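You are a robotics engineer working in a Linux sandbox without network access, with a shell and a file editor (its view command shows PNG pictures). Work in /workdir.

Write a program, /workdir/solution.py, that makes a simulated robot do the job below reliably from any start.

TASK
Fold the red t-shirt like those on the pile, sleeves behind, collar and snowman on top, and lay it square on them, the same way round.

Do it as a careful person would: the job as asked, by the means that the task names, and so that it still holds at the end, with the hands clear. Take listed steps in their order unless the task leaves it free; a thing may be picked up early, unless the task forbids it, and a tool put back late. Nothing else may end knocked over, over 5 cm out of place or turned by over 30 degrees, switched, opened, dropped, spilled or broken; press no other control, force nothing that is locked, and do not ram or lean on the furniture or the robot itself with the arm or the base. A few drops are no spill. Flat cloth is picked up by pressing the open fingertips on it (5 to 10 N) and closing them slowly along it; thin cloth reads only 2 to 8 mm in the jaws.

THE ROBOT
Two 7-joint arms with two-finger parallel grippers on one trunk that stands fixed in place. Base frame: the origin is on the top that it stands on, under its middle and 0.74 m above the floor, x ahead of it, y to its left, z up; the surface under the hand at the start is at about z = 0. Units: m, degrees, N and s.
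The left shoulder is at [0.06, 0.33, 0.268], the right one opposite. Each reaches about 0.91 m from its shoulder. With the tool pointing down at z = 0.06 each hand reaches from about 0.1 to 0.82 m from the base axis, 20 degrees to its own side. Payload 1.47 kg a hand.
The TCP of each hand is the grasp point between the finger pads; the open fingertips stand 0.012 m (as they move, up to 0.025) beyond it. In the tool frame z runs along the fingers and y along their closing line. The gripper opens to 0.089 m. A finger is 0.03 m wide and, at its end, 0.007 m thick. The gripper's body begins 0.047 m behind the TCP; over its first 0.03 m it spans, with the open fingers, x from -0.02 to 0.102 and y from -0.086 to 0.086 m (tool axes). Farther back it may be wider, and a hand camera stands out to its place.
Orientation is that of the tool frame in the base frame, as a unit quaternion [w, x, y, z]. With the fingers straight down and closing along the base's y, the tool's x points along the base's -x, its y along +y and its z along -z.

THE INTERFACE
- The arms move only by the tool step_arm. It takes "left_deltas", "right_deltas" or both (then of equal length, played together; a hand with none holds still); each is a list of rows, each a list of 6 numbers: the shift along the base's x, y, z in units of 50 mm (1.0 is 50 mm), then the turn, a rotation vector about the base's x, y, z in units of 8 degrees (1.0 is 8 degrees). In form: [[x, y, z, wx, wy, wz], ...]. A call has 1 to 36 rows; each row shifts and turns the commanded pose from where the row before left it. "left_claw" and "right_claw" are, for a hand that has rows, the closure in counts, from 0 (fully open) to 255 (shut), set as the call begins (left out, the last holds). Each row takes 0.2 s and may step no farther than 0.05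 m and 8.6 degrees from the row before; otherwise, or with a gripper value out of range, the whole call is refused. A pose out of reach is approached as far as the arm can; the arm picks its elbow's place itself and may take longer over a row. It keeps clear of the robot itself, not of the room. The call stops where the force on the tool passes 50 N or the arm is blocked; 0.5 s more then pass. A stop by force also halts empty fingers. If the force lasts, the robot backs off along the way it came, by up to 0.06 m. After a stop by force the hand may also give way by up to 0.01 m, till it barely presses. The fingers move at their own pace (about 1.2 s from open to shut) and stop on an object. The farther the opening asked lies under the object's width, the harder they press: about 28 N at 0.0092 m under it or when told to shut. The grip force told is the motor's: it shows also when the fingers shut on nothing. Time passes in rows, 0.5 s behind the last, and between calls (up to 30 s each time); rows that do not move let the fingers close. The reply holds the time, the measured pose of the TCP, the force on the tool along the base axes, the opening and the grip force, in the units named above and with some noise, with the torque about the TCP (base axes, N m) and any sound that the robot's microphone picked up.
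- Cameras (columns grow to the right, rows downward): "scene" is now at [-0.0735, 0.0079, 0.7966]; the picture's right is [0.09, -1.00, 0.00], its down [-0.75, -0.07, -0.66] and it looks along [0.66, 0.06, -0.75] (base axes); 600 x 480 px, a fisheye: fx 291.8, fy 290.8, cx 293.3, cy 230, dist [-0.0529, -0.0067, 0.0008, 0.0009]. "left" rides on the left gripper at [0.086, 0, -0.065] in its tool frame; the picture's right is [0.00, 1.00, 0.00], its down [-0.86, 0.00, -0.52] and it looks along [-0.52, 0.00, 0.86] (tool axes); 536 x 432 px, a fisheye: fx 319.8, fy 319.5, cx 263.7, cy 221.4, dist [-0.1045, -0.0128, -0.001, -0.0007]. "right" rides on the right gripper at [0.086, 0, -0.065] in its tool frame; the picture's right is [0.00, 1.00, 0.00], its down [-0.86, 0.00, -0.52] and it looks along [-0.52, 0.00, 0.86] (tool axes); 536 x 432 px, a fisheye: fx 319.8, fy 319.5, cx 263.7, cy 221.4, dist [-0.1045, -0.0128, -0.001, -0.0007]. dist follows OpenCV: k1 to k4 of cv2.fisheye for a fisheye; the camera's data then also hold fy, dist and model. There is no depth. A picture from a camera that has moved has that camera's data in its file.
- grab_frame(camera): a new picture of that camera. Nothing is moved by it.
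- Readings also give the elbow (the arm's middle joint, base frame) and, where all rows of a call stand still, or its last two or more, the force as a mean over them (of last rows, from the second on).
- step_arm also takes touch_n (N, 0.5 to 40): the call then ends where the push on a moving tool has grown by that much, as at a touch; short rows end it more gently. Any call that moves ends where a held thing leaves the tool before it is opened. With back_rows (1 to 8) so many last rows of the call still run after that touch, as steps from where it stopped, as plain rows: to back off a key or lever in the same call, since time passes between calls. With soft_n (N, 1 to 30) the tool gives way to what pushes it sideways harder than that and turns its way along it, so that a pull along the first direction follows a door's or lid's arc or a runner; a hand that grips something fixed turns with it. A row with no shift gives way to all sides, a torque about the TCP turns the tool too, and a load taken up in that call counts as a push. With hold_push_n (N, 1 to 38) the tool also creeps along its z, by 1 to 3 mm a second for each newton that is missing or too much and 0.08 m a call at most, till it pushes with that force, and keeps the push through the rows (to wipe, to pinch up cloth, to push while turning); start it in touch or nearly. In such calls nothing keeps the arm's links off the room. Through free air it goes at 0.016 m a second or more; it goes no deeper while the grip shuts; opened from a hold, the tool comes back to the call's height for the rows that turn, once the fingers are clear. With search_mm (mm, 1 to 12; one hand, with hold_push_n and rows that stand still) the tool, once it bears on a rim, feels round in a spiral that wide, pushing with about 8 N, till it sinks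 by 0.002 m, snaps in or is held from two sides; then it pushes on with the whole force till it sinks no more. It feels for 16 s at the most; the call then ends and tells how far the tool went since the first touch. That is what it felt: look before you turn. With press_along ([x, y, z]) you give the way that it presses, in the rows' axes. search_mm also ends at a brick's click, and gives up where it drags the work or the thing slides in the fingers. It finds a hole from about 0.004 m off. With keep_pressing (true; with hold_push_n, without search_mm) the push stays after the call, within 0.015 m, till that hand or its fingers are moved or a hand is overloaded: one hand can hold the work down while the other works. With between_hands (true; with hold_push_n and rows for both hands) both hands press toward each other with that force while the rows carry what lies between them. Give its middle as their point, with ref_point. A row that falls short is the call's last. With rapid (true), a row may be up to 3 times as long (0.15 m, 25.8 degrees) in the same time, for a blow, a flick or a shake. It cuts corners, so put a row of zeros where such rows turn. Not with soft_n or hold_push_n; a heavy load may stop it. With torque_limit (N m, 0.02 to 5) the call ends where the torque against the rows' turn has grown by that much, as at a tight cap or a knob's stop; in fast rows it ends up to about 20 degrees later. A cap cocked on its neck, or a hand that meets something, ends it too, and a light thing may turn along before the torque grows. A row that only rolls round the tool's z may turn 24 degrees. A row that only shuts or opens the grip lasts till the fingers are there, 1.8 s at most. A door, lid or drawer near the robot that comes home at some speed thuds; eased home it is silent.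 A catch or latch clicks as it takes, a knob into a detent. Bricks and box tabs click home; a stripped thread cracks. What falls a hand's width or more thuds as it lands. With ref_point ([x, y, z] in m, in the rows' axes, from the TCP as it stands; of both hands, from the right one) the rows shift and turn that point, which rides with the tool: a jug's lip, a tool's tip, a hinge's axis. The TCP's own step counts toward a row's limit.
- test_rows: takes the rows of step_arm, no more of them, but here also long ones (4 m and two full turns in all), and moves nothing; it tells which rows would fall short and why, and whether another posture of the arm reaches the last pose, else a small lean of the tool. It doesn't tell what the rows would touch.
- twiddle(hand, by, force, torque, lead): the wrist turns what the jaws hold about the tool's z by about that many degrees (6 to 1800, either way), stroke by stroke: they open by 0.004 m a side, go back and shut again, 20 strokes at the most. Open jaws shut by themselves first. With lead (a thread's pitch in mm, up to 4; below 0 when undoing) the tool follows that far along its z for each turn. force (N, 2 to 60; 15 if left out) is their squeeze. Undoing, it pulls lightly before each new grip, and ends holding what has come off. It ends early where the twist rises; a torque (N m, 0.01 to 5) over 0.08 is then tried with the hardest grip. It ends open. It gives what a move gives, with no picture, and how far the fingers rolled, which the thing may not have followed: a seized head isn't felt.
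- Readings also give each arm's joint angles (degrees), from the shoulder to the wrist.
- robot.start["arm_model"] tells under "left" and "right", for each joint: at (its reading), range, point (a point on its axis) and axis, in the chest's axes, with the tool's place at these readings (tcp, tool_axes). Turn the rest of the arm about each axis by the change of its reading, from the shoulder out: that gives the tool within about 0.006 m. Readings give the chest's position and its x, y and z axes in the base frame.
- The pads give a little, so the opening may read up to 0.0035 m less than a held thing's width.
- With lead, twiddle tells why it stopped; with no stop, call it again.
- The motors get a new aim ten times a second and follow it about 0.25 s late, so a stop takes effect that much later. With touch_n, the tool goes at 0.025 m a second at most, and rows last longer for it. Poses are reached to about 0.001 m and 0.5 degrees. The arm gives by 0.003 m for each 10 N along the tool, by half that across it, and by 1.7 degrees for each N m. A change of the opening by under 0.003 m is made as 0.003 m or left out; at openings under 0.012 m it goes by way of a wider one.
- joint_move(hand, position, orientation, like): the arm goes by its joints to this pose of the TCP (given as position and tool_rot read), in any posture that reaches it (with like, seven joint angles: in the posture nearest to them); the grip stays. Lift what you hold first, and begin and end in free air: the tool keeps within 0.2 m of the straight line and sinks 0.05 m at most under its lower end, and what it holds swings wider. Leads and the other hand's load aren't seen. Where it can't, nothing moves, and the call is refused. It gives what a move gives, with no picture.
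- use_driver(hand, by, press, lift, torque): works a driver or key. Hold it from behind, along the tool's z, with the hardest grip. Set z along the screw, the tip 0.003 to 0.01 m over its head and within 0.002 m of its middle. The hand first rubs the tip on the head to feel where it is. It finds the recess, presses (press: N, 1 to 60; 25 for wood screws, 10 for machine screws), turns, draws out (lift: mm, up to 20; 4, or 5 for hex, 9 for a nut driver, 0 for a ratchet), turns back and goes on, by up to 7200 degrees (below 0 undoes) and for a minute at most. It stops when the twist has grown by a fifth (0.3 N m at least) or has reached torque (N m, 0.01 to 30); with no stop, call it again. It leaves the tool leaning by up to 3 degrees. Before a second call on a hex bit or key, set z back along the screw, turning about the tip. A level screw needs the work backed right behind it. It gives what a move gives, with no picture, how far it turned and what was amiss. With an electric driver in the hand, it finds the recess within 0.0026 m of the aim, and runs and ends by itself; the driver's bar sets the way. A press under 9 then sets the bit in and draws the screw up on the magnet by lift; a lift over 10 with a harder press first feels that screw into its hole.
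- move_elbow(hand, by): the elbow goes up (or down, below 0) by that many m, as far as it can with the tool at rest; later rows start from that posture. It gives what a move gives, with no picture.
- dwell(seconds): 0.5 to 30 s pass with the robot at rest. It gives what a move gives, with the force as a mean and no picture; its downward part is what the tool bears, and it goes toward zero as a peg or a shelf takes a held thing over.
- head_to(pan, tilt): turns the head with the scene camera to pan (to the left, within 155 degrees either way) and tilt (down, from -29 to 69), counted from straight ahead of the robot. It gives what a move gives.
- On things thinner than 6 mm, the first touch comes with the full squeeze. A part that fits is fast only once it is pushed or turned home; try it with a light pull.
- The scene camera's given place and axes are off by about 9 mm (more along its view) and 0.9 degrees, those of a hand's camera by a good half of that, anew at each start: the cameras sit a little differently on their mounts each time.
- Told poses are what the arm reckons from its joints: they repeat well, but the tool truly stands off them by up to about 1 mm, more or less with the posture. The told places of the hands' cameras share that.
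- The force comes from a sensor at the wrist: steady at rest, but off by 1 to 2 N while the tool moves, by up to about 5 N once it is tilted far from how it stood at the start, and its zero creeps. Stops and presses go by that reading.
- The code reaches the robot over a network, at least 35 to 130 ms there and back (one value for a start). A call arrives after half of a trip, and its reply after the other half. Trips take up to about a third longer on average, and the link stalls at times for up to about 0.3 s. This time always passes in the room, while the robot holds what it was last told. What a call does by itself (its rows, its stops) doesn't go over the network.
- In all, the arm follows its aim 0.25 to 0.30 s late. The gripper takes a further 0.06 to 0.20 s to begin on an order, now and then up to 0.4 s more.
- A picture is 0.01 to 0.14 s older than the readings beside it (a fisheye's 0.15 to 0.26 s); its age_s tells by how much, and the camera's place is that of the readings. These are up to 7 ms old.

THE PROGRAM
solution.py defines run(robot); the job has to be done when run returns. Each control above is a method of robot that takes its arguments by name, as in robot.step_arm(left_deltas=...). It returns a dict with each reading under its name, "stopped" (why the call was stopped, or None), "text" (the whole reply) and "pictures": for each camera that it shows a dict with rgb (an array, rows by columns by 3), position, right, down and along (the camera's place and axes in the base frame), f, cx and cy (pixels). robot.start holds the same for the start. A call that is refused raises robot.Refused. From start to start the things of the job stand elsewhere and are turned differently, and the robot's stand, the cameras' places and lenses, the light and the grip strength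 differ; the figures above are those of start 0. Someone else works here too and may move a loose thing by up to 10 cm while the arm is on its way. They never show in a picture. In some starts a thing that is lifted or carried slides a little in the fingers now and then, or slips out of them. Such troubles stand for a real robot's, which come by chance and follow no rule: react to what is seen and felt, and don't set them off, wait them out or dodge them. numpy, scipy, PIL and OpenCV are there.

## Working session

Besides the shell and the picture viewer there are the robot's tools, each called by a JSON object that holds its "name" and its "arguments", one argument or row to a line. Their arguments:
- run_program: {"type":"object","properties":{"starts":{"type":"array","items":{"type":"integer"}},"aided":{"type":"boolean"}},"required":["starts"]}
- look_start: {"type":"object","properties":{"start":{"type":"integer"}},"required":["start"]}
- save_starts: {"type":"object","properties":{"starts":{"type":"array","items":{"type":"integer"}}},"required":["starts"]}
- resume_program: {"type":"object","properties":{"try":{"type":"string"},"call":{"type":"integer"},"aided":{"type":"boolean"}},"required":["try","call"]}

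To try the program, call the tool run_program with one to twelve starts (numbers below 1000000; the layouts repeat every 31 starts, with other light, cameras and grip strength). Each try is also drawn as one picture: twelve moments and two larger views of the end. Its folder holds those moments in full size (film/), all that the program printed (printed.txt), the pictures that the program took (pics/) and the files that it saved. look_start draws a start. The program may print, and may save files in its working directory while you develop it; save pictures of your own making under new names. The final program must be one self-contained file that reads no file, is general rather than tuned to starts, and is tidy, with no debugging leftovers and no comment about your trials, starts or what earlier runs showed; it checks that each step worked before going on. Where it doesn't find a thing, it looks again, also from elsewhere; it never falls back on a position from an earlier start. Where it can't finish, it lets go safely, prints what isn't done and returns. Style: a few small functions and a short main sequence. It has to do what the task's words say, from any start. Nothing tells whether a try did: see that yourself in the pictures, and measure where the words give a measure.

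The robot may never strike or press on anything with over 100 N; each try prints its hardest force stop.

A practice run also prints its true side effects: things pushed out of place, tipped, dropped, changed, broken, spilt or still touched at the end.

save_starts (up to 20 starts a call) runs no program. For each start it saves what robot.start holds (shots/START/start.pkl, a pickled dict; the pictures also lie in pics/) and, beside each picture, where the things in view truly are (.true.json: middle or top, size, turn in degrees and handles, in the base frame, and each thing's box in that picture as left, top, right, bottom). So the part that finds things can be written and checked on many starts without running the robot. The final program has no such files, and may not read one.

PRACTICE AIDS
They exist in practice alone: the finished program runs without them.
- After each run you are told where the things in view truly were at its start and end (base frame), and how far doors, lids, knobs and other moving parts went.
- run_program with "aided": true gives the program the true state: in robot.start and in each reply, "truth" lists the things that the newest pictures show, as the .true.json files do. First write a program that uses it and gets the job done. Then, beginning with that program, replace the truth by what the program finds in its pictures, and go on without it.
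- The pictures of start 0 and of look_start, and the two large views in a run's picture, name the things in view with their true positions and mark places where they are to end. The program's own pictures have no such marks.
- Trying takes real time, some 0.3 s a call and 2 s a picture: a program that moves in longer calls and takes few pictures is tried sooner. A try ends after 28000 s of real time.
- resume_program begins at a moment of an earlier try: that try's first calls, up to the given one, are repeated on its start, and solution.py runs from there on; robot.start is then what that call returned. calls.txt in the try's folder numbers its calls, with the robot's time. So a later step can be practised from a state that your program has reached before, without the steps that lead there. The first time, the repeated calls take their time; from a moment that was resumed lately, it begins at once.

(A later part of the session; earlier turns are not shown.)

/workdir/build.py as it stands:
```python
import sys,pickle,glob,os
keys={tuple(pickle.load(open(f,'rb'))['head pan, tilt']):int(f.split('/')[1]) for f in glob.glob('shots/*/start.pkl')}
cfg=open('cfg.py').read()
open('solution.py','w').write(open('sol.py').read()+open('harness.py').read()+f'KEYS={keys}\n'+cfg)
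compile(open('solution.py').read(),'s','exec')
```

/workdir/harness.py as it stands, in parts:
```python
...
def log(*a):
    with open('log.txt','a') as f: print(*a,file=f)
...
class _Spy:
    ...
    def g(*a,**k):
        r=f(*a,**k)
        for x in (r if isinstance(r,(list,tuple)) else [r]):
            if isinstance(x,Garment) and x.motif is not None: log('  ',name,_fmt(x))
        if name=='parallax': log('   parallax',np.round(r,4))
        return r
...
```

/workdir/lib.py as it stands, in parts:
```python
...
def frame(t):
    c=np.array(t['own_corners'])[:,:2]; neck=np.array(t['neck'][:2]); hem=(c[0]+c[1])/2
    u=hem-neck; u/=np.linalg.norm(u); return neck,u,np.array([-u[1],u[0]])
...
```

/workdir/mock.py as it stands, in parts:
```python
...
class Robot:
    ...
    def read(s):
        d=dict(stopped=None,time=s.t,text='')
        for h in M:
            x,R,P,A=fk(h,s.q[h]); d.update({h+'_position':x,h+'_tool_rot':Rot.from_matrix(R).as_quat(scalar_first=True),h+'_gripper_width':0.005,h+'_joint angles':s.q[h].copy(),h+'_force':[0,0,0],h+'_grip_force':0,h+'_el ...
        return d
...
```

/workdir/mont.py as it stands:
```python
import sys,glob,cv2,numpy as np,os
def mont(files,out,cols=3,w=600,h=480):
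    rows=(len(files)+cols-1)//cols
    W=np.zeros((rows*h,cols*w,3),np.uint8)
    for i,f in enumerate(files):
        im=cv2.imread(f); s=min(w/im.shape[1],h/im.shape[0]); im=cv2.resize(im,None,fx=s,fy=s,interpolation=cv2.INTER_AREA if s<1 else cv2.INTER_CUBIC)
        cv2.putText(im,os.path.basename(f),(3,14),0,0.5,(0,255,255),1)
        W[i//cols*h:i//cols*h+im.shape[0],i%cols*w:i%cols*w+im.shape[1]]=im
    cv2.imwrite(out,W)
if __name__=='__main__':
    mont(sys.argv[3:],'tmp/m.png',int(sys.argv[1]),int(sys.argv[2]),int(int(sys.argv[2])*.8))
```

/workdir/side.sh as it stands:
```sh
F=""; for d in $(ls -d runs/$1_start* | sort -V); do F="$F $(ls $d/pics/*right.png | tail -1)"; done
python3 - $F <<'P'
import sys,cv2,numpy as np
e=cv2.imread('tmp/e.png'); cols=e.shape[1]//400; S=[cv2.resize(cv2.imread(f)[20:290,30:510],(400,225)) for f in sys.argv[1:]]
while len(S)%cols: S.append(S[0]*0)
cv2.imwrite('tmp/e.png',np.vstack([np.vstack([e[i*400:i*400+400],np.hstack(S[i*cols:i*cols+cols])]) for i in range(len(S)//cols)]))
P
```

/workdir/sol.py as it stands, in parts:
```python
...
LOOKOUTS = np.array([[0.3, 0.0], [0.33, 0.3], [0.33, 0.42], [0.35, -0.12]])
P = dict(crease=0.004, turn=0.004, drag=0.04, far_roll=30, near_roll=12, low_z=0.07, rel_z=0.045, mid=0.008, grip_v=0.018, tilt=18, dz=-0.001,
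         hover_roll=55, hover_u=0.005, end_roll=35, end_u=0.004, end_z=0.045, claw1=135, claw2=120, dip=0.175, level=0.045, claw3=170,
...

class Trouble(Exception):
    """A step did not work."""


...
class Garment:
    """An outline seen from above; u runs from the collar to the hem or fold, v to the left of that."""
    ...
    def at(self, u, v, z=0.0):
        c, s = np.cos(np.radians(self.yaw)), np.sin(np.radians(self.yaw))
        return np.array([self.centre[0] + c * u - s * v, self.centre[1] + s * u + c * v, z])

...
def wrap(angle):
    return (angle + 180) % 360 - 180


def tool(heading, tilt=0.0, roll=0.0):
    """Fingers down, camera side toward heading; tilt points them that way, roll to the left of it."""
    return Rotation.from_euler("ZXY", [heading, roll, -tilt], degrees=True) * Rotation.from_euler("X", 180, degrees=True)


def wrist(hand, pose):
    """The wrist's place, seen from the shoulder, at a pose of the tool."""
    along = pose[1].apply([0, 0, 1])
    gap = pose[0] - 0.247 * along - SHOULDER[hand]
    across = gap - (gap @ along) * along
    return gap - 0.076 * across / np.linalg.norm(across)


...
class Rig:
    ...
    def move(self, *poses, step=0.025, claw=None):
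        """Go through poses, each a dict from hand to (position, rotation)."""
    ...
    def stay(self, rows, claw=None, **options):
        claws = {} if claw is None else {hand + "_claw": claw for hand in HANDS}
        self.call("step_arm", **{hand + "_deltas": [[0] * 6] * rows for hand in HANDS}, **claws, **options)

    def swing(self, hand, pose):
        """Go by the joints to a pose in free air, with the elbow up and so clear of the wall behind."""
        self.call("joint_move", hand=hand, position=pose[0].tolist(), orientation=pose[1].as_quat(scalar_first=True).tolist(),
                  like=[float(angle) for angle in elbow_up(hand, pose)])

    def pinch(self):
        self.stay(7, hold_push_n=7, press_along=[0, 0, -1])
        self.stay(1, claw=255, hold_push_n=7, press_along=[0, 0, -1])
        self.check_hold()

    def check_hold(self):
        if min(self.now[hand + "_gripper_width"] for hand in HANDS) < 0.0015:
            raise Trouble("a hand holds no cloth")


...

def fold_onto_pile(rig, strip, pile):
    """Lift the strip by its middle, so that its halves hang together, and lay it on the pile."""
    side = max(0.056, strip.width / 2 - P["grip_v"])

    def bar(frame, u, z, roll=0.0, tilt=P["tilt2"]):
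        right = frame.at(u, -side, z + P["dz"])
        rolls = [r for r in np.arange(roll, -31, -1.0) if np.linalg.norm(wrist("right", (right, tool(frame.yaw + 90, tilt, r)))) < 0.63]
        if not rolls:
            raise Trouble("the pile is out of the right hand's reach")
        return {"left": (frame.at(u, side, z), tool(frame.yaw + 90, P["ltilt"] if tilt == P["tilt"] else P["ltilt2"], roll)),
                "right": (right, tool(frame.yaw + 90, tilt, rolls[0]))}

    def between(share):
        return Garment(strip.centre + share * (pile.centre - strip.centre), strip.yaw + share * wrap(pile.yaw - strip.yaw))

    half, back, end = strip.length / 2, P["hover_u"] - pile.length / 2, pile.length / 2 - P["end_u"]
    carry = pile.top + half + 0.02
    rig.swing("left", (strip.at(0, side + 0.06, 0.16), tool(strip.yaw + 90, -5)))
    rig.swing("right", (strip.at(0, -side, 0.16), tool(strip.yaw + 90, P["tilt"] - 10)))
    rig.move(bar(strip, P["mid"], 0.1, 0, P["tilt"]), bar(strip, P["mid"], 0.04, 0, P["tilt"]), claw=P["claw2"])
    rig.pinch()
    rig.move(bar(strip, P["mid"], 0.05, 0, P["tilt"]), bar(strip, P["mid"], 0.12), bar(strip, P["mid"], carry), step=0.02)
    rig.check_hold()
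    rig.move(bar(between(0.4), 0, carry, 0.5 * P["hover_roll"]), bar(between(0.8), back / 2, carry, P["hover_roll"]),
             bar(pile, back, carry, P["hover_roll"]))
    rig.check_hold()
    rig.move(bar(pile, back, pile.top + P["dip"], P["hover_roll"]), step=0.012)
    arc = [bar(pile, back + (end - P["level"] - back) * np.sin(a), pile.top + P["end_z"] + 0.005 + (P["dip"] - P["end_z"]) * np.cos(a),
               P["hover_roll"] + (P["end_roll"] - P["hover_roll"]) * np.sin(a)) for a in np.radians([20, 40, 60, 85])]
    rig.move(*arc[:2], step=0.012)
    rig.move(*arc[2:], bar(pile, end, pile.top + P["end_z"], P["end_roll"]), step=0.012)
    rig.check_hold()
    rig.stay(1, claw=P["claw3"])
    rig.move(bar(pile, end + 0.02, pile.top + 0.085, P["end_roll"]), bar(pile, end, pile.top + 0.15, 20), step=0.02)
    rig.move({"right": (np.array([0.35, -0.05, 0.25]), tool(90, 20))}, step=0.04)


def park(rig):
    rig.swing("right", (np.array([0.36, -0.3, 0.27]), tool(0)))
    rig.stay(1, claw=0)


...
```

View /workdir/tmp/e.png

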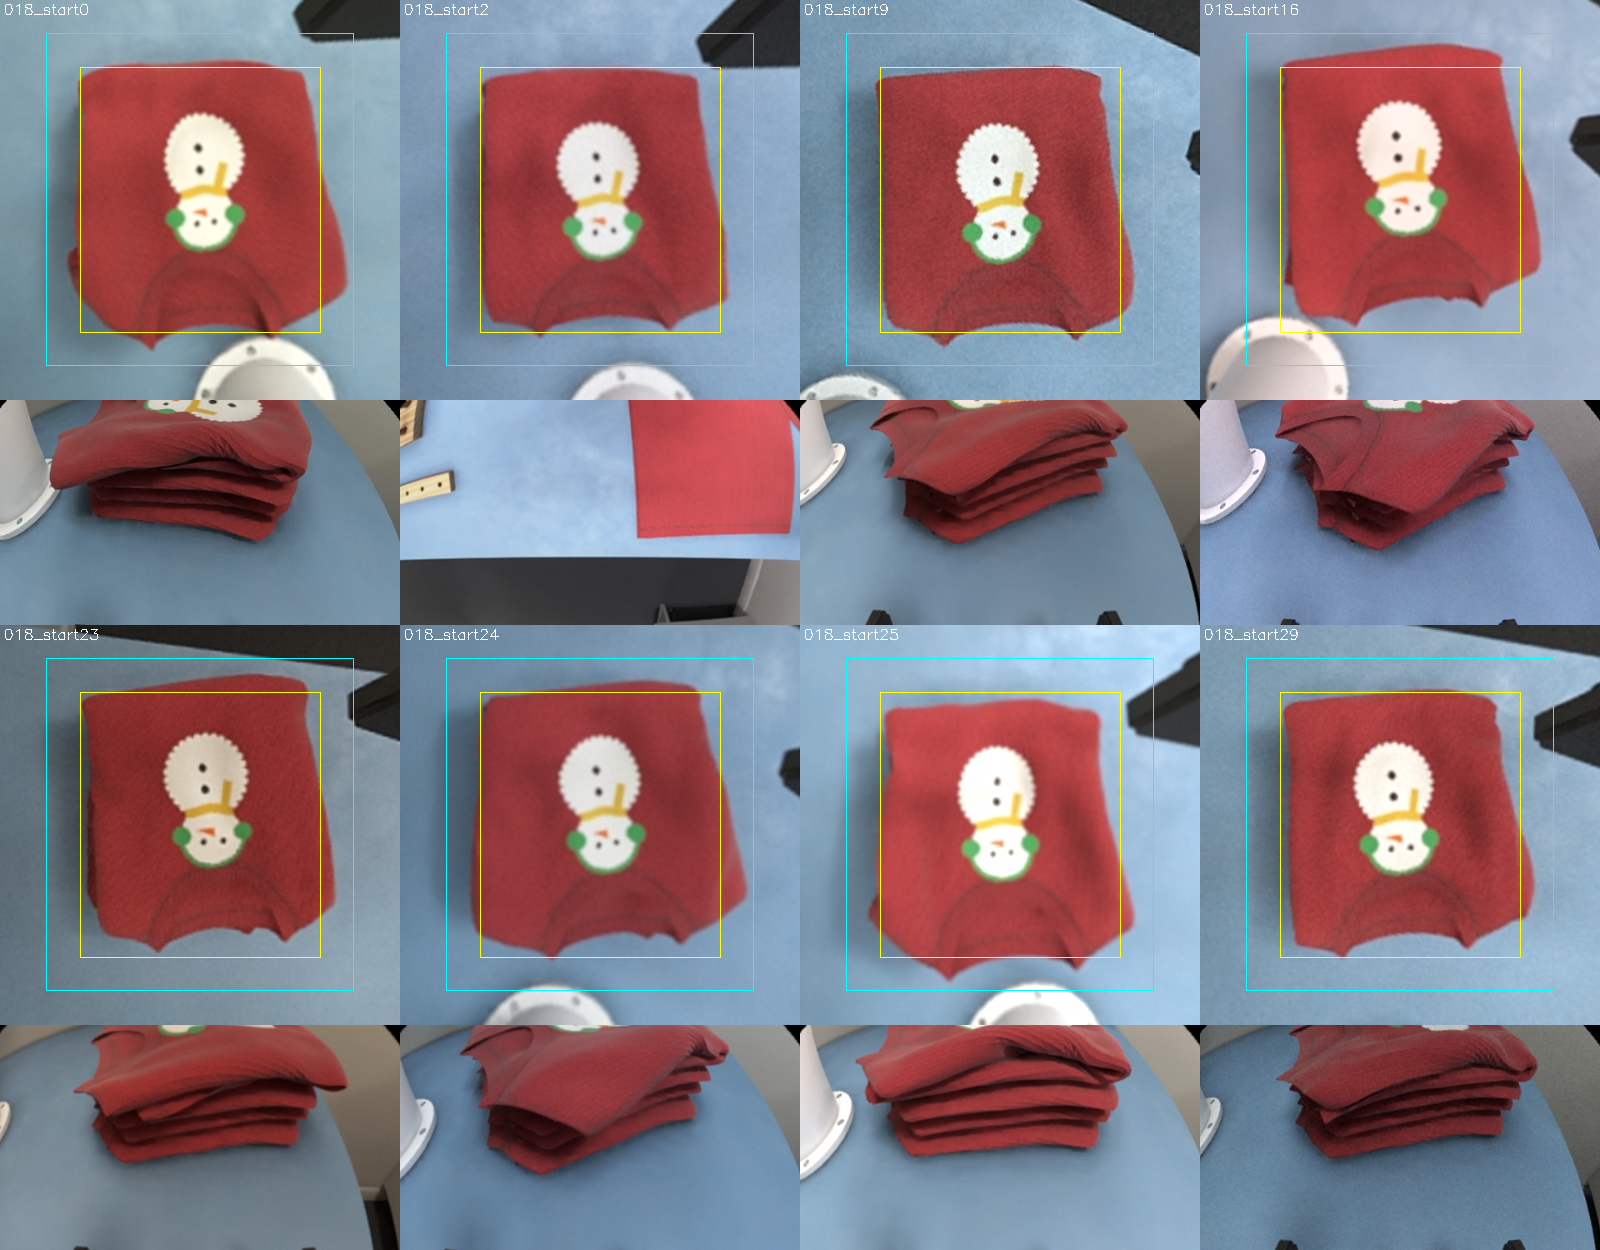

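View /workdir/tmp/s.png

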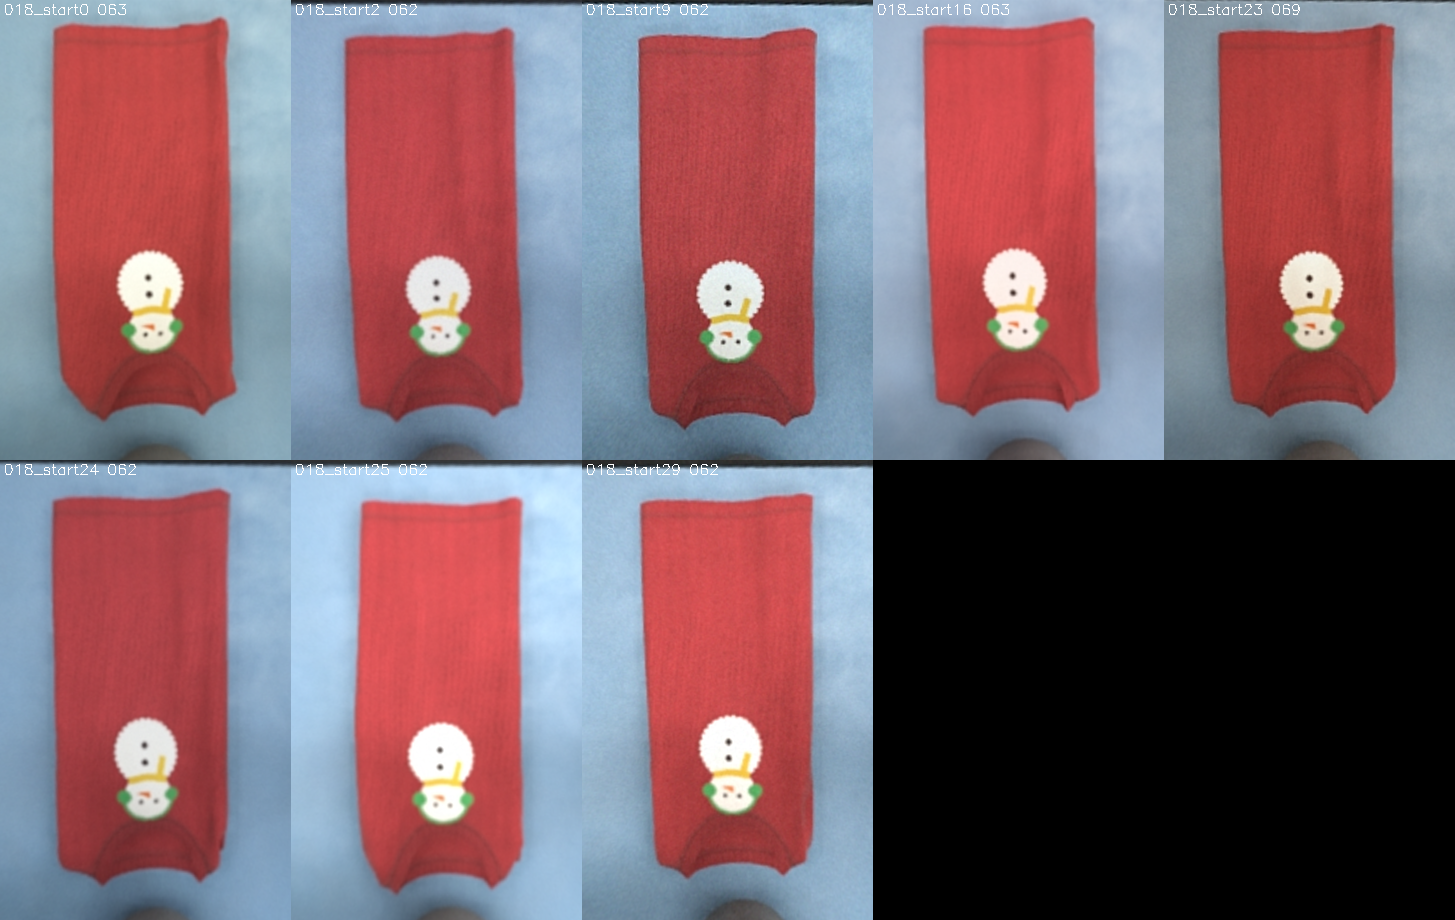

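```bash
cd /workdir && python3 - <<'E'
s=open('sol.py').read()
a=s.index('P = dict('); b=s.index('class Trouble')
s=s[:a]+'''FINGERTIP = 0.025
P = dict(crease=0.005, turn=-0.003, drag=0.04, far_roll=30, near_roll=12, low_z=0.07, rel_z=0.045, mid=0.008, claw1=135, claw2=120, claw3=170,
         stretch=0.003, spread=10, hem_in=0.025, neck_in=0.045, spread_r=0,
         grip_l=0.021, grip_r=0.026, tilt=18, tilt2=33, ltilt=-5, ltilt2=-5, dz=0.0, slack=0.0, yaw=0.0, shift=0.0,
         hover_roll=55, hover_u=-0.0155, end_roll=35, end_u=0.018, end_z=0.025, dip=0.161, level=0.045)


'''+s[b:]
a=s.index('def fold_onto_pile'); b=s.index('def park')
s=s[:a]+'''def fold_onto_pile(rig, strip, pile):
    """Lift the strip by its middle, so that its halves hang together, and lay it on the pile."""
    half_width = max(0.08, strip.width / 2)

    def bar(frame, u, z, roll=0.0, held=1):
        left = by_tips(frame.at(u, half_width - P["grip_l"], z), tool(frame.yaw + 90, P["ltilt2"] if held else P["ltilt"], roll))
        for eased in np.arange(roll, -31, -1.0):
            right = by_tips(frame.at(u, P["grip_r"] + held * P["slack"] - half_width, z + P["dz"]), tool(frame.yaw + 90, P["tilt2"] if held else P["tilt"], eased))
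            if np.linalg.norm(wrist("right", right)) < 0.63:
                return {"left": left, "right": right}
        raise Trouble("the pile is out of the right hand's reach")

    def between(share):
        return Garment(strip.centre + share * (pile.centre - strip.centre), strip.yaw + share * wrap(pile.yaw - strip.yaw))

    pile = replace(pile, yaw=pile.yaw + P["yaw"], centre=pile.at(0, P["shift"])[:2])
    half, back, end = strip.length / 2, P["hover_u"] - pile.length / 2, pile.length / 2 - P["end_u"]
    carry = pile.top + half + 0.005
    rig.swing("left", (strip.at(0, 0.12, 0.16), tool(strip.yaw + 90, -5)))
    rig.swing("right", (strip.at(0, -0.062, 0.16), tool(strip.yaw + 90, 10)))
    rig.move(bar(strip, P["mid"], 0.075, held=0), bar(strip, P["mid"], 0.015, held=0), claw=P["claw2"])
    rig.pinch()
    rig.move(bar(strip, P["mid"], 0.025, held=0), bar(strip, P["mid"], 0.095), bar(strip, P["mid"], carry - 0.01), step=0.02)
    rig.check_hold()
    rig.move(bar(between(0.4), 0, carry, 0.5 * P["hover_roll"]), bar(between(0.8), back / 2, carry, P["hover_roll"]),
             bar(pile, back, carry, P["hover_roll"]))
    rig.check_hold()
    rig.move(bar(pile, back, pile.top + P["dip"], P["hover_roll"]), step=0.012)
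    arc = [bar(pile, back + (end - P["level"] - back) * np.sin(a), pile.top + P["end_z"] + 0.005 + (P["dip"] - P["end_z"]) * np.cos(a),
               P["hover_roll"] + (P["end_roll"] - P["hover_roll"]) * np.sin(a)) for a in np.radians([20, 40, 60, 85])]
    rig.move(*arc[:2], step=0.012)
    rig.move(*arc[2:], bar(pile, end, pile.top + P["end_z"], P["end_roll"]), step=0.012)
    rig.check_hold()
    rig.stay(1, claw=P["claw3"])
    rig.move(bar(pile, end + 0.02, pile.top + 0.065, P["end_roll"]), bar(pile, end + 0.005, pile.top + 0.125, 20), step=0.02)
    rig.move({"right": (np.array([0.35, -0.05, 0.25]), tool(90, 20))}, step=0.04)


'''+s[b:]
s=s.replace('''def wrist(hand''','''def by_tips(point, rotation):
    """The pose that puts the shut fingertips on a point."""
    return point - rotation.apply([0, 0, FINGERTIP]), rotation


def wrist(hand''')
open('sol.py','w').write(s)
E
cat > cfg.py <<'E'
COMMON=dict(snap=['left'])
A=dict(dz=-0.002);B=dict(dz=0.002,slack=0.005);C=dict(dz=-0.002,tilt2=38); D=dict(dz=-0.002,slack=0.005)
V=dict(snap=['scene','right','left'])
VARIANTS={25:{**A},0:{**D},26:{**B,**V},16:{**A},24:{**D},20:{**C},23:{**C},29:{**A,**V}}
TRACE=['nearest','measure_pile','parallax']
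E
python3 build.py && python3 dry.py 25 0 26 16 24 20 23 29
```

```text
25 [0.269, 0.375] 2.0 t=92 {'arms': (0.011, 48)}
0 [0.268, 0.35] -14.0 t=92 {'arms': (0.011, 48)}
26 [0.286, 0.363] -28.0 t=92 {'arms': (0.011, 48)}
16 [0.276, 0.336] 31.0 t=92 {'arms': (0.011, 48)}
24 [0.272, 0.386] 25.0 t=92 {'arms': (0.011, 48)}
20 [0.28, 0.35] 22.0 t=92 {'arms': (0.011, 48)}
23 [0.357, 0.366] 7.0 t=92 {'arms': (0.011, 48)}
29 [0.327, 0.375] 9.0 t=92 {'arms': (0.011, 48)}
```

{"name": "run_program", "arguments": {
  "starts": [25,0,26,16,24,20,23,29],
  "aided": true
}}

```text
start 25: the program ran to its end; ended at 120 s after 87 calls; force stops 0; side effects: none; picture: runs/019_start25/film.png
truly, at the start (base frame, m): red t-shirt middle [0.255, -0.03, 0.002], its own corners (two of the hem, then the upper outer ends) [[0.473, -0.163, 0.002], [0.446, 0.137, 0.003], [0.134, 0.19, 0.003], [0.174, -0.269, 0.003]], the middle of its top edge [0.076, -0.046, 0.002], 100% lying open; folded red t-shirt middle [0.269, 0.375, 0.051], turned 92.0 degrees; folded red t-shirt middle [0.269, 0.38, 0.03], turned 93.0 degrees; folded red t-shirt middle [0.263, 0.375, 0.01], turned 91.0 degrees; yarn peg middle [0.253, -0.52, 0.065], turned 90.0 degrees; yarn peg middle [0.197, -0.52, 0.065], turned 90.0 degrees; yarn peg middle [0.253, -0.575, 0.065], turned 90.0 degrees
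truly, at the end (base frame, m): red t-shirt middle [0.272, 0.374, 0.073], its own corners (two of the hem, then the upper outer ends) [[0.181, 0.322, 0.07], [0.187, 0.388, 0.069], [0.228, 0.365, 0.067], [0.217, 0.395, 0.077]], the middle of its top edge [0.174, 0.371, 0.066], 28% lying open; folded red t-shirt middle [0.269, 0.375, 0.051], turned 92.0 degrees; folded red t-shirt middle [0.263, 0.375, 0.01], turned 91.0 degrees; folded red t-shirt middle [0.269, 0.38, 0.03], turned 93.0 degrees

start 0: the program ran to its end; ended at 126 s after 87 calls; force stops 0; side effects: none; picture: runs/019_start0/film.png
truly, at the start (base frame, m): red t-shirt middle [0.255, -0.03, 0.002], its own corners (two of the hem, then the upper outer ends) [[0.473, -0.163, 0.002], [0.446, 0.137, 0.003], [0.134, 0.19, 0.003], [0.174, -0.269, 0.003]], the middle of its top edge [0.076, -0.046, 0.002], 100% lying open; folded red t-shirt middle [0.268, 0.35, 0.051], turned 76.0 degrees; folded red t-shirt middle [0.272, 0.357, 0.03], turned 78.0 degrees; yarn peg middle [0.253, -0.52, 0.065], turned 90.0 degrees; folded red t-shirt middle [0.266, 0.352, 0.01], turned 75.0 degrees; yarn peg middle [0.197, -0.52, 0.065], turned 90.0 degrees; yarn peg middle [0.253, -0.575, 0.065], turned 90.0 degrees; yarn peg middle [0.197, -0.575, 0.065], turned 90.0 degrees
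truly, at the end (base frame, m): red t-shirt middle [0.275, 0.355, 0.074], its own corners (two of the hem, then the upper outer ends) [[0.192, 0.341, 0.075], [0.191, 0.411, 0.068], [0.216, 0.35, 0.075], [0.226, 0.382, 0.08]], the middle of its top edge [0.183, 0.381, 0.067], 29% lying open; folded red t-shirt middle [0.268, 0.35, 0.051], turned 76.0 degrees; folded red t-shirt middle [0.266, 0.352, 0.01], turned 75.0 degrees; folded red t-shirt middle [0.272, 0.357, 0.03], turned 78.0 degrees

start 26: the program ran to its end; ended at 133 s after 125 calls; force stops 0; side effects: none; picture: runs/019_start26/film.png
truly, at the start (base frame, m): red t-shirt middle [0.255, -0.03, 0.002], its own corners (two of the hem, then the upper outer ends) [[0.473, -0.163, 0.002], [0.446, 0.137, 0.003], [0.134, 0.19, 0.003], [0.174, -0.269, 0.003]], the middle of its top edge [0.076, -0.046, 0.002], 100% lying open; folded red t-shirt middle [0.286, 0.363, 0.051], turned 62.0 degrees; folded red t-shirt middle [0.295, 0.369, 0.03], turned 63.0 degrees; folded red t-shirt middle [0.287, 0.365, 0.01], turned 60.0 degrees; yarn peg middle [0.253, -0.52, 0.065], turned 90.0 degrees; yarn peg middle [0.197, -0.52, 0.065], turned 90.0 degrees; yarn peg middle [0.253, -0.575, 0.065], turned 90.0 degrees
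truly, at the end (base frame, m): red t-shirt middle [0.294, 0.367, 0.074], its own corners (two of the hem, then the upper outer ends) [[0.181, 0.36, 0.068], [0.227, 0.426, 0.071], [0.251, 0.386, 0.066], [0.298, 0.422, 0.075]], the middle of its top edge [0.208, 0.414, 0.065], 27% lying open; folded red t-shirt middle [0.286, 0.363, 0.051], turned 62.0 degrees; folded red t-shirt middle [0.295, 0.369, 0.03], turned 63.0 degrees; folded red t-shirt middle [0.287, 0.365, 0.01], turned 60.0 degrees

start 16: the program ran to its end; ended at 122 s after 87 calls; force stops 0; side effects: none; picture: runs/019_start16/film.png
truly, at the start (base frame, m): red t-shirt middle [0.255, -0.03, 0.002], its own corners (two of the hem, then the upper outer ends) [[0.473, -0.163, 0.002], [0.446, 0.137, 0.003], [0.134, 0.19, 0.003], [0.174, -0.269, 0.003]], the middle of its top edge [0.076, -0.046, 0.002], 100% lying open; folded red t-shirt middle [0.276, 0.336, 0.051], turned 121.0 degrees; folded red t-shirt middle [0.275, 0.346, 0.03], turned 122.0 degrees; folded red t-shirt middle [0.274, 0.337, 0.01], turned 120.0 degrees; yarn peg middle [0.253, -0.52, 0.065], turned 90.0 degrees; yarn peg middle [0.197, -0.52, 0.065], turned 90.0 degrees; yarn peg middle [0.253, -0.575, 0.065], turned 90.0 degrees
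truly, at the end (base frame, m): red t-shirt middle [0.282, 0.34, 0.073], its own corners (two of the hem, then the upper outer ends) [[0.223, 0.263, 0.066], [0.194, 0.324, 0.07], [0.251, 0.316, 0.066], [0.222, 0.36, 0.081]], the middle of its top edge [0.196, 0.283, 0.065], 28% lying open; folded red t-shirt middle [0.276, 0.336, 0.051], turned 121.0 degrees; folded red t-shirt middle [0.274, 0.337, 0.01], turned 120.0 degrees; folded red t-shirt middle [0.275, 0.346, 0.03], turned 122.0 degrees

start 24: the program ran to its end; ended at 128 s after 87 calls; force stops 0; side effects: none; picture: runs/019_start24/film.png
truly, at the start (base frame, m): red t-shirt middle [0.255, -0.03, 0.002], its own corners (two of the hem, then the upper outer ends) [[0.473, -0.163, 0.002], [0.446, 0.137, 0.003], [0.134, 0.19, 0.003], [0.174, -0.269, 0.003]], the middle of its top edge [0.076, -0.046, 0.002], 100% lying open; folded red t-shirt middle [0.272, 0.386, 0.051], turned 115.0 degrees; folded red t-shirt middle [0.272, 0.392, 0.03], turned 116.0 degrees; folded red t-shirt middle [0.269, 0.383, 0.01], turned 114.0 degrees; yarn peg middle [0.253, -0.52, 0.065], turned 90.0 degrees; yarn peg middle [0.197, -0.52, 0.065], turned 90.0 degrees; yarn peg middle [0.253, -0.575, 0.065], turned 90.0 degrees; yarn peg middle [0.197, -0.575, 0.065], turned 90.0 degrees
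truly, at the end (base frame, m): red t-shirt middle [0.277, 0.391, 0.074], its own corners (two of the hem, then the upper outer ends) [[0.213, 0.322, 0.07], [0.192, 0.385, 0.07], [0.243, 0.369, 0.066], [0.218, 0.384, 0.078]], the middle of its top edge [0.19, 0.337, 0.065], 29% lying open; folded red t-shirt middle [0.273, 0.386, 0.051], turned 115.0 degrees; folded red t-shirt middle [0.269, 0.383, 0.01], turned 114.0 degrees; folded red t-shirt middle [0.272, 0.392, 0.03], turned 116.0 degrees

start 20: the program ran to its end; ended at 116 s after 87 calls; force stops 0; side effects: none; picture: runs/019_start20/film.png
truly, at the start (base frame, m): red t-shirt middle [0.255, -0.03, 0.002], its own corners (two of the hem, then the upper outer ends) [[0.473, -0.163, 0.002], [0.446, 0.137, 0.003], [0.134, 0.19, 0.003], [0.174, -0.269, 0.003]], the middle of its top edge [0.076, -0.046, 0.002], 100% lying open; folded red t-shirt middle [0.28, 0.35, 0.051], turned 112.0 degrees; folded red t-shirt middle [0.279, 0.354, 0.03], turned 113.0 degrees; folded red t-shirt middle [0.276, 0.345, 0.01], turned 110.0 degrees; yarn peg middle [0.253, -0.52, 0.065], turned 90.0 degrees; yarn peg middle [0.197, -0.52, 0.065], turned 90.0 degrees; yarn peg middle [0.253, -0.575, 0.065], turned 90.0 degrees
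truly, at the end (base frame, m): red t-shirt middle [0.278, 0.349, 0.074], its own corners (two of the hem, then the upper outer ends) [[0.214, 0.257, 0.065], [0.185, 0.352, 0.071], [0.247, 0.332, 0.066], [0.216, 0.335, 0.069]], the middle of its top edge [0.188, 0.31, 0.063], 29% lying open; folded red t-shirt middle [0.28, 0.35, 0.051], turned 112.0 degrees; folded red t-shirt middle [0.276, 0.345, 0.01], turned 110.0 degrees; folded red t-shirt middle [0.279, 0.354, 0.03], turned 113.0 degrees

start 23: the program ran to its end; ended at 132 s after 93 calls; force stops 0; side effects: none; picture: runs/019_start23/film.png
truly, at the start (base frame, m): red t-shirt middle [0.255, -0.03, 0.002], its own corners (two of the hem, then the upper outer ends) [[0.473, -0.163, 0.002], [0.446, 0.137, 0.003], [0.134, 0.19, 0.003], [0.174, -0.269, 0.003]], the middle of its top edge [0.076, -0.046, 0.002], 100% lying open; folded red t-shirt middle [0.357, 0.366, 0.051], turned 97.0 degrees; yarn peg middle [0.253, -0.52, 0.065], turned 90.0 degrees; folded red t-shirt middle [0.357, 0.37, 0.03], turned 98.0 degrees; folded red t-shirt middle [0.352, 0.363, 0.01], turned 96.0 degrees; yarn peg middle [0.197, -0.52, 0.065], turned 90.0 degrees; yarn peg middle [0.253, -0.575, 0.065], turned 90.0 degrees
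truly, at the end (base frame, m): red t-shirt middle [0.362, 0.369, 0.073], its own corners (two of the hem, then the upper outer ends) [[0.28, 0.274, 0.068], [0.277, 0.379, 0.074], [0.322, 0.36, 0.069], [0.332, 0.417, 0.075]], the middle of its top edge [0.263, 0.362, 0.064], 28% lying open; folded red t-shirt middle [0.357, 0.366, 0.051], turned 97.0 degrees; folded red t-shirt middle [0.352, 0.363, 0.01], turned 96.0 degrees; folded red t-shirt middle [0.357, 0.37, 0.03], turned 98.0 degrees

start 29: the program ran to its end; ended at 131 s after 119 calls; force stops 0; side effects: none; picture: runs/019_start29/film.png
truly, at the start (base frame, m): red t-shirt middle [0.255, -0.03, 0.002], its own corners (two of the hem, then the upper outer ends) [[0.473, -0.163, 0.002], [0.446, 0.137, 0.003], [0.134, 0.19, 0.003], [0.174, -0.269, 0.003]], the middle of its top edge [0.076, -0.046, 0.002], 100% lying open; yarn peg middle [0.253, -0.52, 0.065], turned 90.0 degrees; folded red t-shirt middle [0.327, 0.375, 0.051], turned 99.0 degrees; folded red t-shirt middle [0.327, 0.379, 0.03], turned 101.0 degrees; yarn peg middle [0.197, -0.52, 0.065], turned 90.0 degrees; folded red t-shirt middle [0.323, 0.372, 0.01], turned 98.0 degrees; yarn peg middle [0.253, -0.575, 0.065], turned 90.0 degrees; yarn peg middle [0.197, -0.575, 0.065], turned 90.0 degrees; swift arm middle [0.37, -0.63, 0.008], turned 90.0 degrees
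truly, at the end (base frame, m): red t-shirt middle [0.334, 0.379, 0.073], its own corners (two of the hem, then the upper outer ends) [[0.256, 0.328, 0.066], [0.243, 0.377, 0.068], [0.299, 0.348, 0.072], [0.296, 0.422, 0.075]], the middle of its top edge [0.235, 0.368, 0.066], 28% lying open; folded red t-shirt middle [0.327, 0.375, 0.051], turned 99.0 degrees; folded red t-shirt middle [0.323, 0.372, 0.01], turned 98.0 degrees; folded red t-shirt middle [0.327, 0.379, 0.03], turned 101.0 degrees
```

```bash
cd /workdir && python3 ev.py 019 && sh side.sh 019; ls runs/019_start29/pics/*scene.png | xargs -n1 basename | tr '\n' ' '
```

```text
== runs/019_start0 {'dz': -0.002, 'slack': 0.005} ['real 632']
  strip [0.275, 0.011] yaw=0.6 L=0.388 W=0.162 span=0.166 rag=0.003 motif=[-0.08, 0.004] top=0.012
   strip hem v [(-40, 2), (20, 1)] slv [-44, 51] top 0.022
  c [6, 7] corners [[94, 77], [-80, 103], [-67, -93], [88, -76]] hem [[-72, -27, 75], [-89, 41, 68]] slv [[-50, -13], [-48, 21]] neck [-90, 10, 67] top 0.097
== runs/019_start16 {'dz': -0.002} ['real 597']
  strip [0.279, 0.013] yaw=1.0 L=0.387 W=0.163 span=0.167 rag=0.003 motif=[-0.078, -0.003] top=0.012
   strip hem v [(-28, 2), (30, 1)] slv [-40, 56] top 0.023
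  c [7, 0] corners [[92, -70], [91, 83], [-93, 65], [-86, -87]] hem [[-83, -35, 66], [-76, 32, 70]] slv [[-32, -4], [-34, 48]] neck [-96, -4, 65] top 0.099
== runs/019_start20 {'dz': -0.002, 'tilt2': 38} ['real 532']
  strip [0.271, 0.015] yaw=1.8 L=0.392 W=0.164 span=0.171 rag=0.003 motif=[-0.074, -0.005] top=0.012
   strip hem v [(-26, 2), (29, 2)] slv [-28, 46] top 0.028
  c [-2, 0] corners [[82, -74], [88, 90], [-84, 83], [-79, -102]] hem [[-96, -62, 65], [-87, 37, 71]] slv [[-37, -4], [-65, 10]] neck [-100, -3, 63] top 0.107
== runs/019_start23 {'dz': -0.002, 'tilt2': 38} ['real 602']
  strip [0.275, 0.011] yaw=0.8 L=0.389 W=0.162 span=0.165 rag=0.003 motif=[-0.079, 0.003] top=0.012
   strip hem v [(-38, 3), (19, 1)] slv [-40, 52] top 0.022
  c [5, 2] corners [[88, -71], [89, 84], [-90, 84], [-78, -98]] hem [[-88, -82, 68], [-78, 23, 74]] slv [[-35, -2], [-19, 54]] neck [-94, 7, 64] top 0.093
== runs/019_start24 {'dz': -0.002, 'slack': 0.005} ['real 600']
  strip [0.275, 0.011] yaw=-0.3 L=0.386 W=0.160 span=0.166 rag=0.004 motif=[-0.078, -0.004] top=0.012
   strip hem v [(-36, 2), (17, 1)] slv [-18, 49] top 0.024
  c [6, 3] corners [[87, -75], [92, 79], [-77, 92], [-84, -84]] hem [[-81, -33, 70], [-74, 33, 70]] slv [[-34, -3], [-51, 21]] neck [-96, -9, 65] top 0.103
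== runs/019_start25 {'dz': -0.002} ['real 547']
  strip [0.278, 0.011] yaw=1.6 L=0.383 W=0.159 span=0.163 rag=0.003 motif=[-0.078, 0.002] top=0.012
   strip hem v [(-34, 2), (16, 1)] slv [-62, 51] top 0.022
  c [3, -1] corners [[87, -74], [91, 85], [-91, 85], [-74, -102]] hem [[-90, -50, 70], [-81, 16, 69]] slv [[-41, -9], [-51, 22]] neck [-95, -1, 66] top 0.097
== runs/019_start26 {'snap': ['scene', 'right', 'left'], 'dz': 0.002, 'slack': 0.005} ['real 651']
  strip [0.273, 0.013] yaw=1.3 L=0.386 W=0.163 span=0.171 rag=0.007 motif=[-0.078, 0.003] top=0.012
   strip hem v [(-45, 2), (19, 1)] slv [-66, 51] top 0.023
  c [5, 7] corners [[92, 86], [-83, 93], [-79, -83], [86, -63]] hem [[-91, -52, 68], [-82, 28, 71]] slv [[-42, 4], [-17, 58]] neck [-93, 8, 65] top 0.098
== runs/019_start29 {'snap': ['scene', 'right', 'left'], 'dz': -0.002} ['real 641']
  strip [0.271, 0.011] yaw=1.0 L=0.383 W=0.156 span=0.160 rag=0.003 motif=[-0.078, 0.004] top=0.012
   strip hem v [(-33, 2), (15, 1)] slv [-32, 49] top 0.023
  c [8, 3] corners [[88, -79], [91, 85], [-88, 85], [-82, -81]] hem [[-77, -35, 66], [-83, 15, 68]] slv [[-32, -22], [-23, 51]] neck [-92, 7, 66] top 0.094
000_scene.png 005_scene.png 016_scene.png 035_scene.png 039_scene.png 043_scene.png 047_scene.png 052_scene.png 056_scene.png 060_scene.png 083_scene.png 087_scene.png 091_scene.png 095_scene.png 099_scene.png 103_scene.png 107_scene.png 111_scene.png 115_scene.png 132_scene.png 
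```

View /workdir/tmp/e.png

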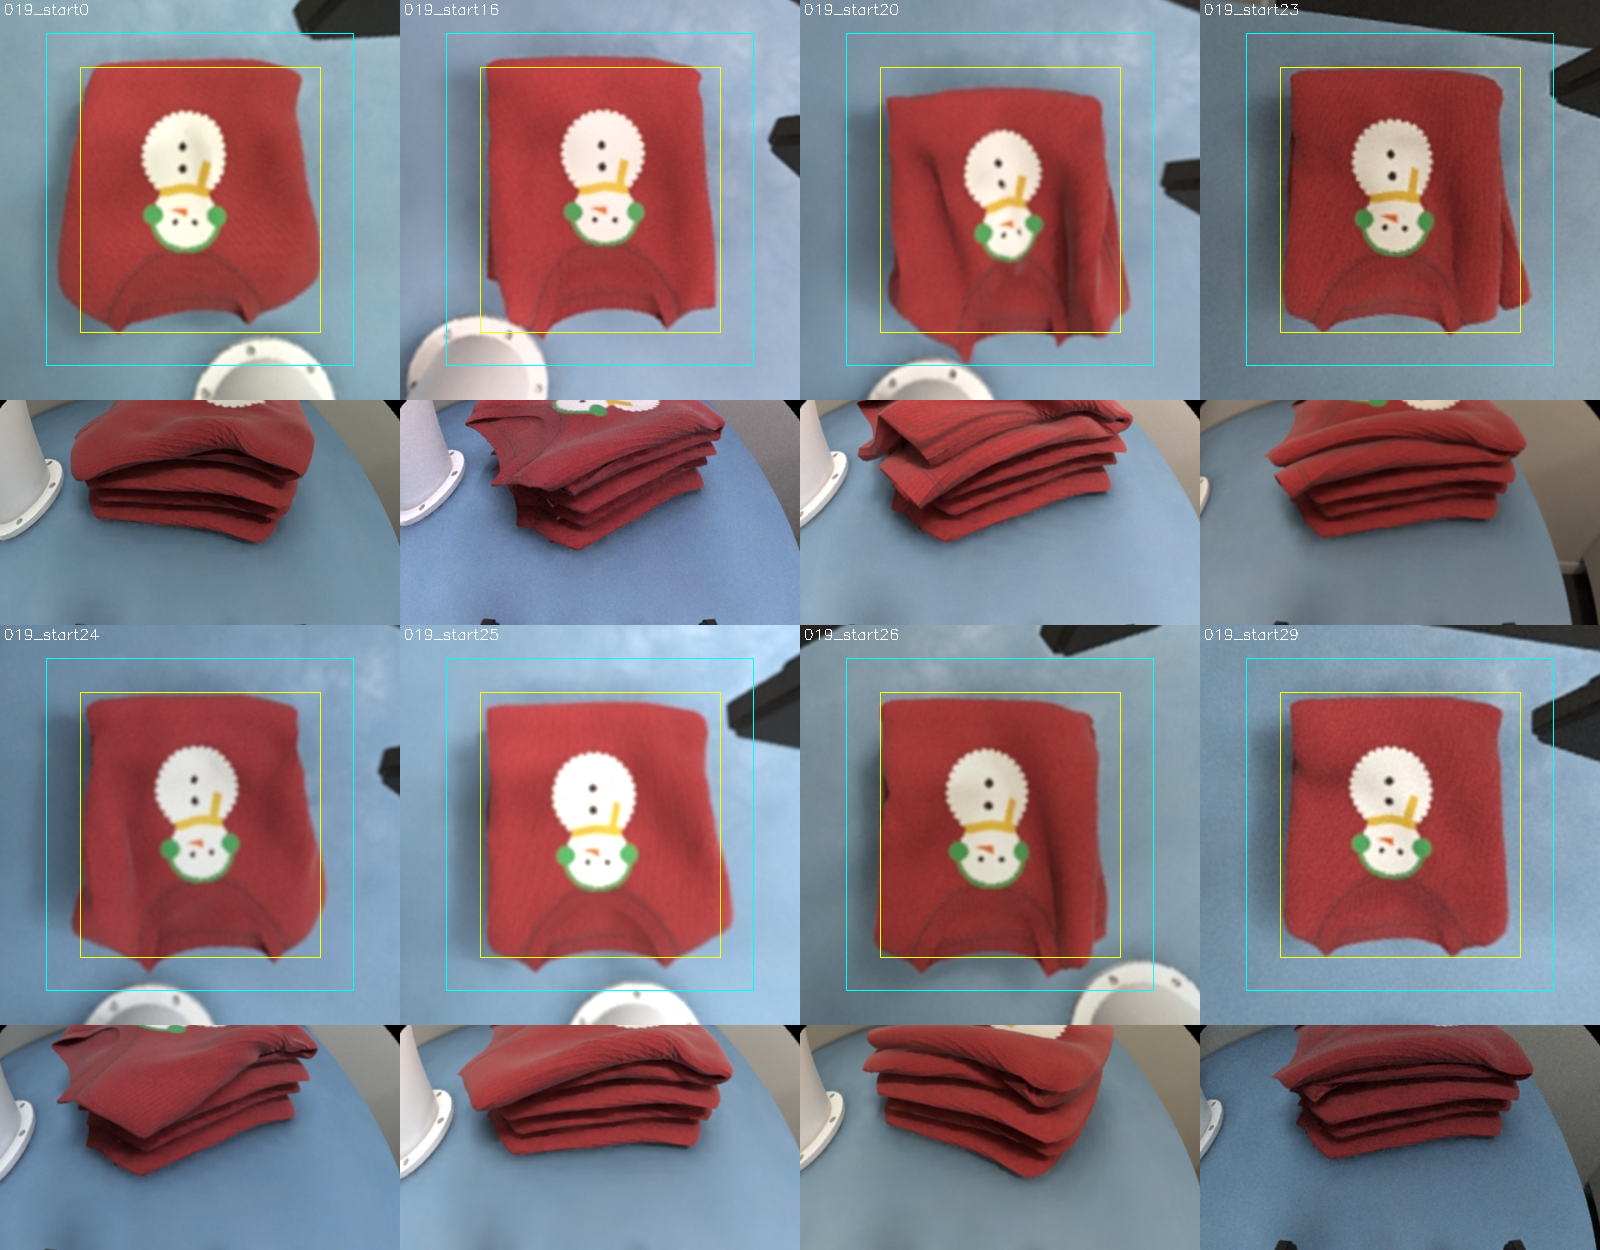

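```bash
cd /workdir && cat > tk.py <<'E'
import sys,glob,re,json,numpy as np
rows=[]
for pat in sys.argv[1:]:
  for d in sorted(glob.glob(f'runs/{pat}_start*'),key=lambda d:int(d.split('start')[1])):
    L=open(d+'/log.txt').read().split('\n'); T=[{k:json.loads(v) for k,v in (w.split('=') for w in l.split()[1:])} for l in L if l.startswith('   T ')]
    st=[l for l in L if 'top=0.012' in l][0]; mu=float(st.split('motif=[')[1].split(',')[0])
    f=lambda p:'%4d%4d%4d'%tuple(np.round(np.array(p)*1000))
    w=[re.findall(r' w([\d.]+) g([\d.]+)',l) for l in L if 'step_arm' in l][5]
    rows.append((mu,d[5:].ljust(12)+' mu %.3f'%mu+' neck'+'|'.join(f(t['neck']) for t in T[1:5])+' slv'+'|'.join(f(t['own_corners'][2]) for t in T[2:6])+' %s %s'%w[1]))
for r in sorted(rows): print(r[1])
E
python3 tk.py 016 017 018 019; python3 mont.py 5 380 runs/019_start29/pics/{035,043,047,083,091,095,099}_scene.png runs/019_start29/pics/{096,097}_*.png runs/019_start26/pics/083_scene.png 2>&1 | tail -1; ls runs/019_start29/pics | grep png | sed -n 35,60p | tr '\n' ' '
```

```text
016_start20  mu -0.081 neck  75 -65  35|  86 -12 255|  87 133  83|  86  11   2 slv 163   8  27| 185  20   1| 183 -12   1| 184 -12   1 0.0036 21.8
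017_start30  mu -0.081 neck  77 -69  35|  88 -12 255|  87 136  87|  88  10   2 slv 166  12  29| 186  19   1| 185  -8   1| 185  -8   1 0.0047 28.4
016_start18  mu -0.080 neck  75 -64  39|  87 -16 258|  85 137  88|  86   8   2 slv 161  13  30| 191  25   1| 191 -12   1| 192 -12   1 0.0041 28.1
016_start22  mu -0.080 neck  74 -62  38|  85 -13 258|  85 133  86|  85   9   2 slv 164  11  30| 181  14   1| 183 -17   1| 183 -17   1 0.0037 25.8
019_start0   mu -0.080 neck  78 -66  37|  88 -18 258|  89 126  82|  89  10   2 slv 168  -1  29| 188  -1   1| 189 -33   1| 190 -33   1 0.0041 10.7
016_start16  mu -0.079 neck  76 -59  47|  85  -9 265|  84 140  93|  84   8   5 slv 158   0  33| 169   5   2| 168 -35   1| 169 -35   1 0.0037 27.5
016_start21  mu -0.079 neck  75 -66  37|  89   0 257|  89 151  88|  88   8   2 slv 166  10  28| 181  12   1| 181 -13   1| 182 -14   1 0.0037 28.4
017_start2   mu -0.079 neck  76 -64  40|  87   0 261|  88 151  90|  87   7   2 slv 163  15  31| 179  19   1| 180 -17   1| 179 -18   1 0.0044 23.7
017_start27  mu -0.079 neck  78 -67  39|  88 -13 260|  89 138  91|  90  10   2 slv 168  10  33| 186  16   1| 187  -8   1| 185  -7   1 0.004 27.6
017_start28  mu -0.079 neck  76 -66  39|  88 -12 260|  87 134  89|  88   7   2 slv 165   8  30| 181   8   1| 182 -32   1| 184 -33   1 0.0035 24.1
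017_start3   mu -0.079 neck  77 -66  36|  88 -11 258|  88 140  87|  90  11   2 slv 167  12  31| 190  20   1| 194 -13   1| 192 -13   1 0.0053 19.8
018_start16  mu -0.079 neck  77 -66  39|  86  -6 262|  86 144  91|  87   8   2 slv 164  15  34| 182  22   1| 184 -13   1| 187 -14   1 0.0037 27.5
018_start2   mu -0.079 neck  77 -65  42|  88 -12 262|  88 135  92|  87   7   2 slv 165  -3  31| 178   1   2| 177 -33   1| 178 -32   1 0.0044 5.9
018_start24  mu -0.079 neck  75 -61  43|  86 -12 263|  85 141  92|  86   8   2 slv 161   8  34| 182  21   1| 182   6   1| 184   5   1 0.0036 27.7
019_start23  mu -0.079 neck  77 -64  39|  88 -20 259|  89 132  81|  90  10   2 slv 168  -5  30| 190   6   1| 192 -29   1| 194 -29   1 0.0043 5.7
017_start17  mu -0.078 neck  77 -62  43|  91  -6 257|  91 142  88|  93   9   2 slv 173  23  31| 189  25   1| 189 -14   1| 189 -14   1 0.0059 5.0
018_start23  mu -0.078 neck  75 -66  40|  85  -8 263|  86 138  91|  86   7   2 slv 162   7  34| 182  16   1| 183 -19   1| 186 -21   1 0.0036 25.0
018_start29  mu -0.078 neck  77 -69  35|  88 -12 256|  88 137  87|  88   9   2 slv 169   6  28| 187  15   1| 188 -17   1| 188 -17   1 0.0048 17.8
018_start9   mu -0.078 neck  78 -64  41|  90 -13 261|  90 134  90|  91   8   2 slv 168  -2  30| 183   2   2| 183 -39   1| 181 -39   1 0.0043 5.4
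019_start16  mu -0.078 neck  81 -64  38|  93  -3 260|  94 153  82|  92   9   2 slv 176   3  34| 191   9   1| 195 -27   1| 198 -27   1 0.0055 3.1
019_start24  mu -0.078 neck  78 -69  40|  88 -17 262|  88 136  85|  89   3   2 slv 171   5  36| 198  17   1| 198  -7   1| 199  -7   1 0.0041 27.4
019_start25  mu -0.078 neck  78 -63  43|  89 -18 259|  89 132  86|  89   8   2 slv 167 -10  29| 180  -7   1| 181 -49   1| 188 -51   1 0.0035 23.6
019_start26  mu -0.078 neck  76 -62  45|  90 -19 262|  90 129  86|  88   8   4 slv 166 -16  30| 178 -12   3| 177 -53   1| 179 -53   1 0.0035 24.7
019_start29  mu -0.078 neck  77 -65  38|  86 -15 258|  87 132  84|  87   9   2 slv 167   5  30| 187   9   1| 191 -21   1| 189 -21   1 0.0045 17.1
018_start0   mu -0.077 neck  75 -66  36|  83  -8 257|  84 150  88|  86   8   2 slv 167  28  34| 179  39   1| 180   9   1| 184   7   1 0.0043 9.2
017_start25  mu -0.076 neck  76 -62  44|  87  -2 260|  86 146  91|  87   9   3 slv 168  16  32| 182  19   1| 187 -17   1| 187 -17   1 0.0055 17.2
016_start27  mu -0.075 neck  74 -67  38|  86 -11 258|  83 148  89|  85   8   2 slv 169  15  32| 194  27   1| 192  -1   1| 192   0   1 0.0048 28.3
018_start25  mu -0.075 neck  74 -63  44|  84  -3 262|  84 148  93|  84   5   3 slv 162  13  32| 178  21   1| 179 -23   1| 177 -22   1 0.0043 23.5
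017_start0   mu -0.074 neck  78 -66  41|  87  -6 263|  87 142  94|  88   7   3 slv 164  15  34| 180  18   1| 184 -17   1| 189 -18   1 0.0041 27.5
019_start20  mu -0.074 neck  78 -63  38|  91  -1 258|  91 154  82|  89   9   2 slv 177  15  32| 188  21   1| 191 -13   1| 192 -13   1 0.0043 21.8
016_start25  mu -0.073 neck  77 -67  36|  85 -11 256|  86 148  87|  86   9   2 slv 166   9  28| 187  16   1| 190 -15   1| 190 -15   1 0.0043 7.0
AttributeError: 'NoneType' object has no attribute 'shape'
075_left.png 083_scene.png 084_right.png 085_left.png 087_scene.png 088_right.png 089_left.png 091_scene.png 092_right.png 093_left.png 095_scene.png 096_right.png 097_left.png 099_scene.png 100_right.png 101_left.png 103_scene.png 104_right.png 105_left.png 107_scene.png 108_right.png 109_left.png 111_scene.png 112_right.png 113_left.png 115_scene.png 
```

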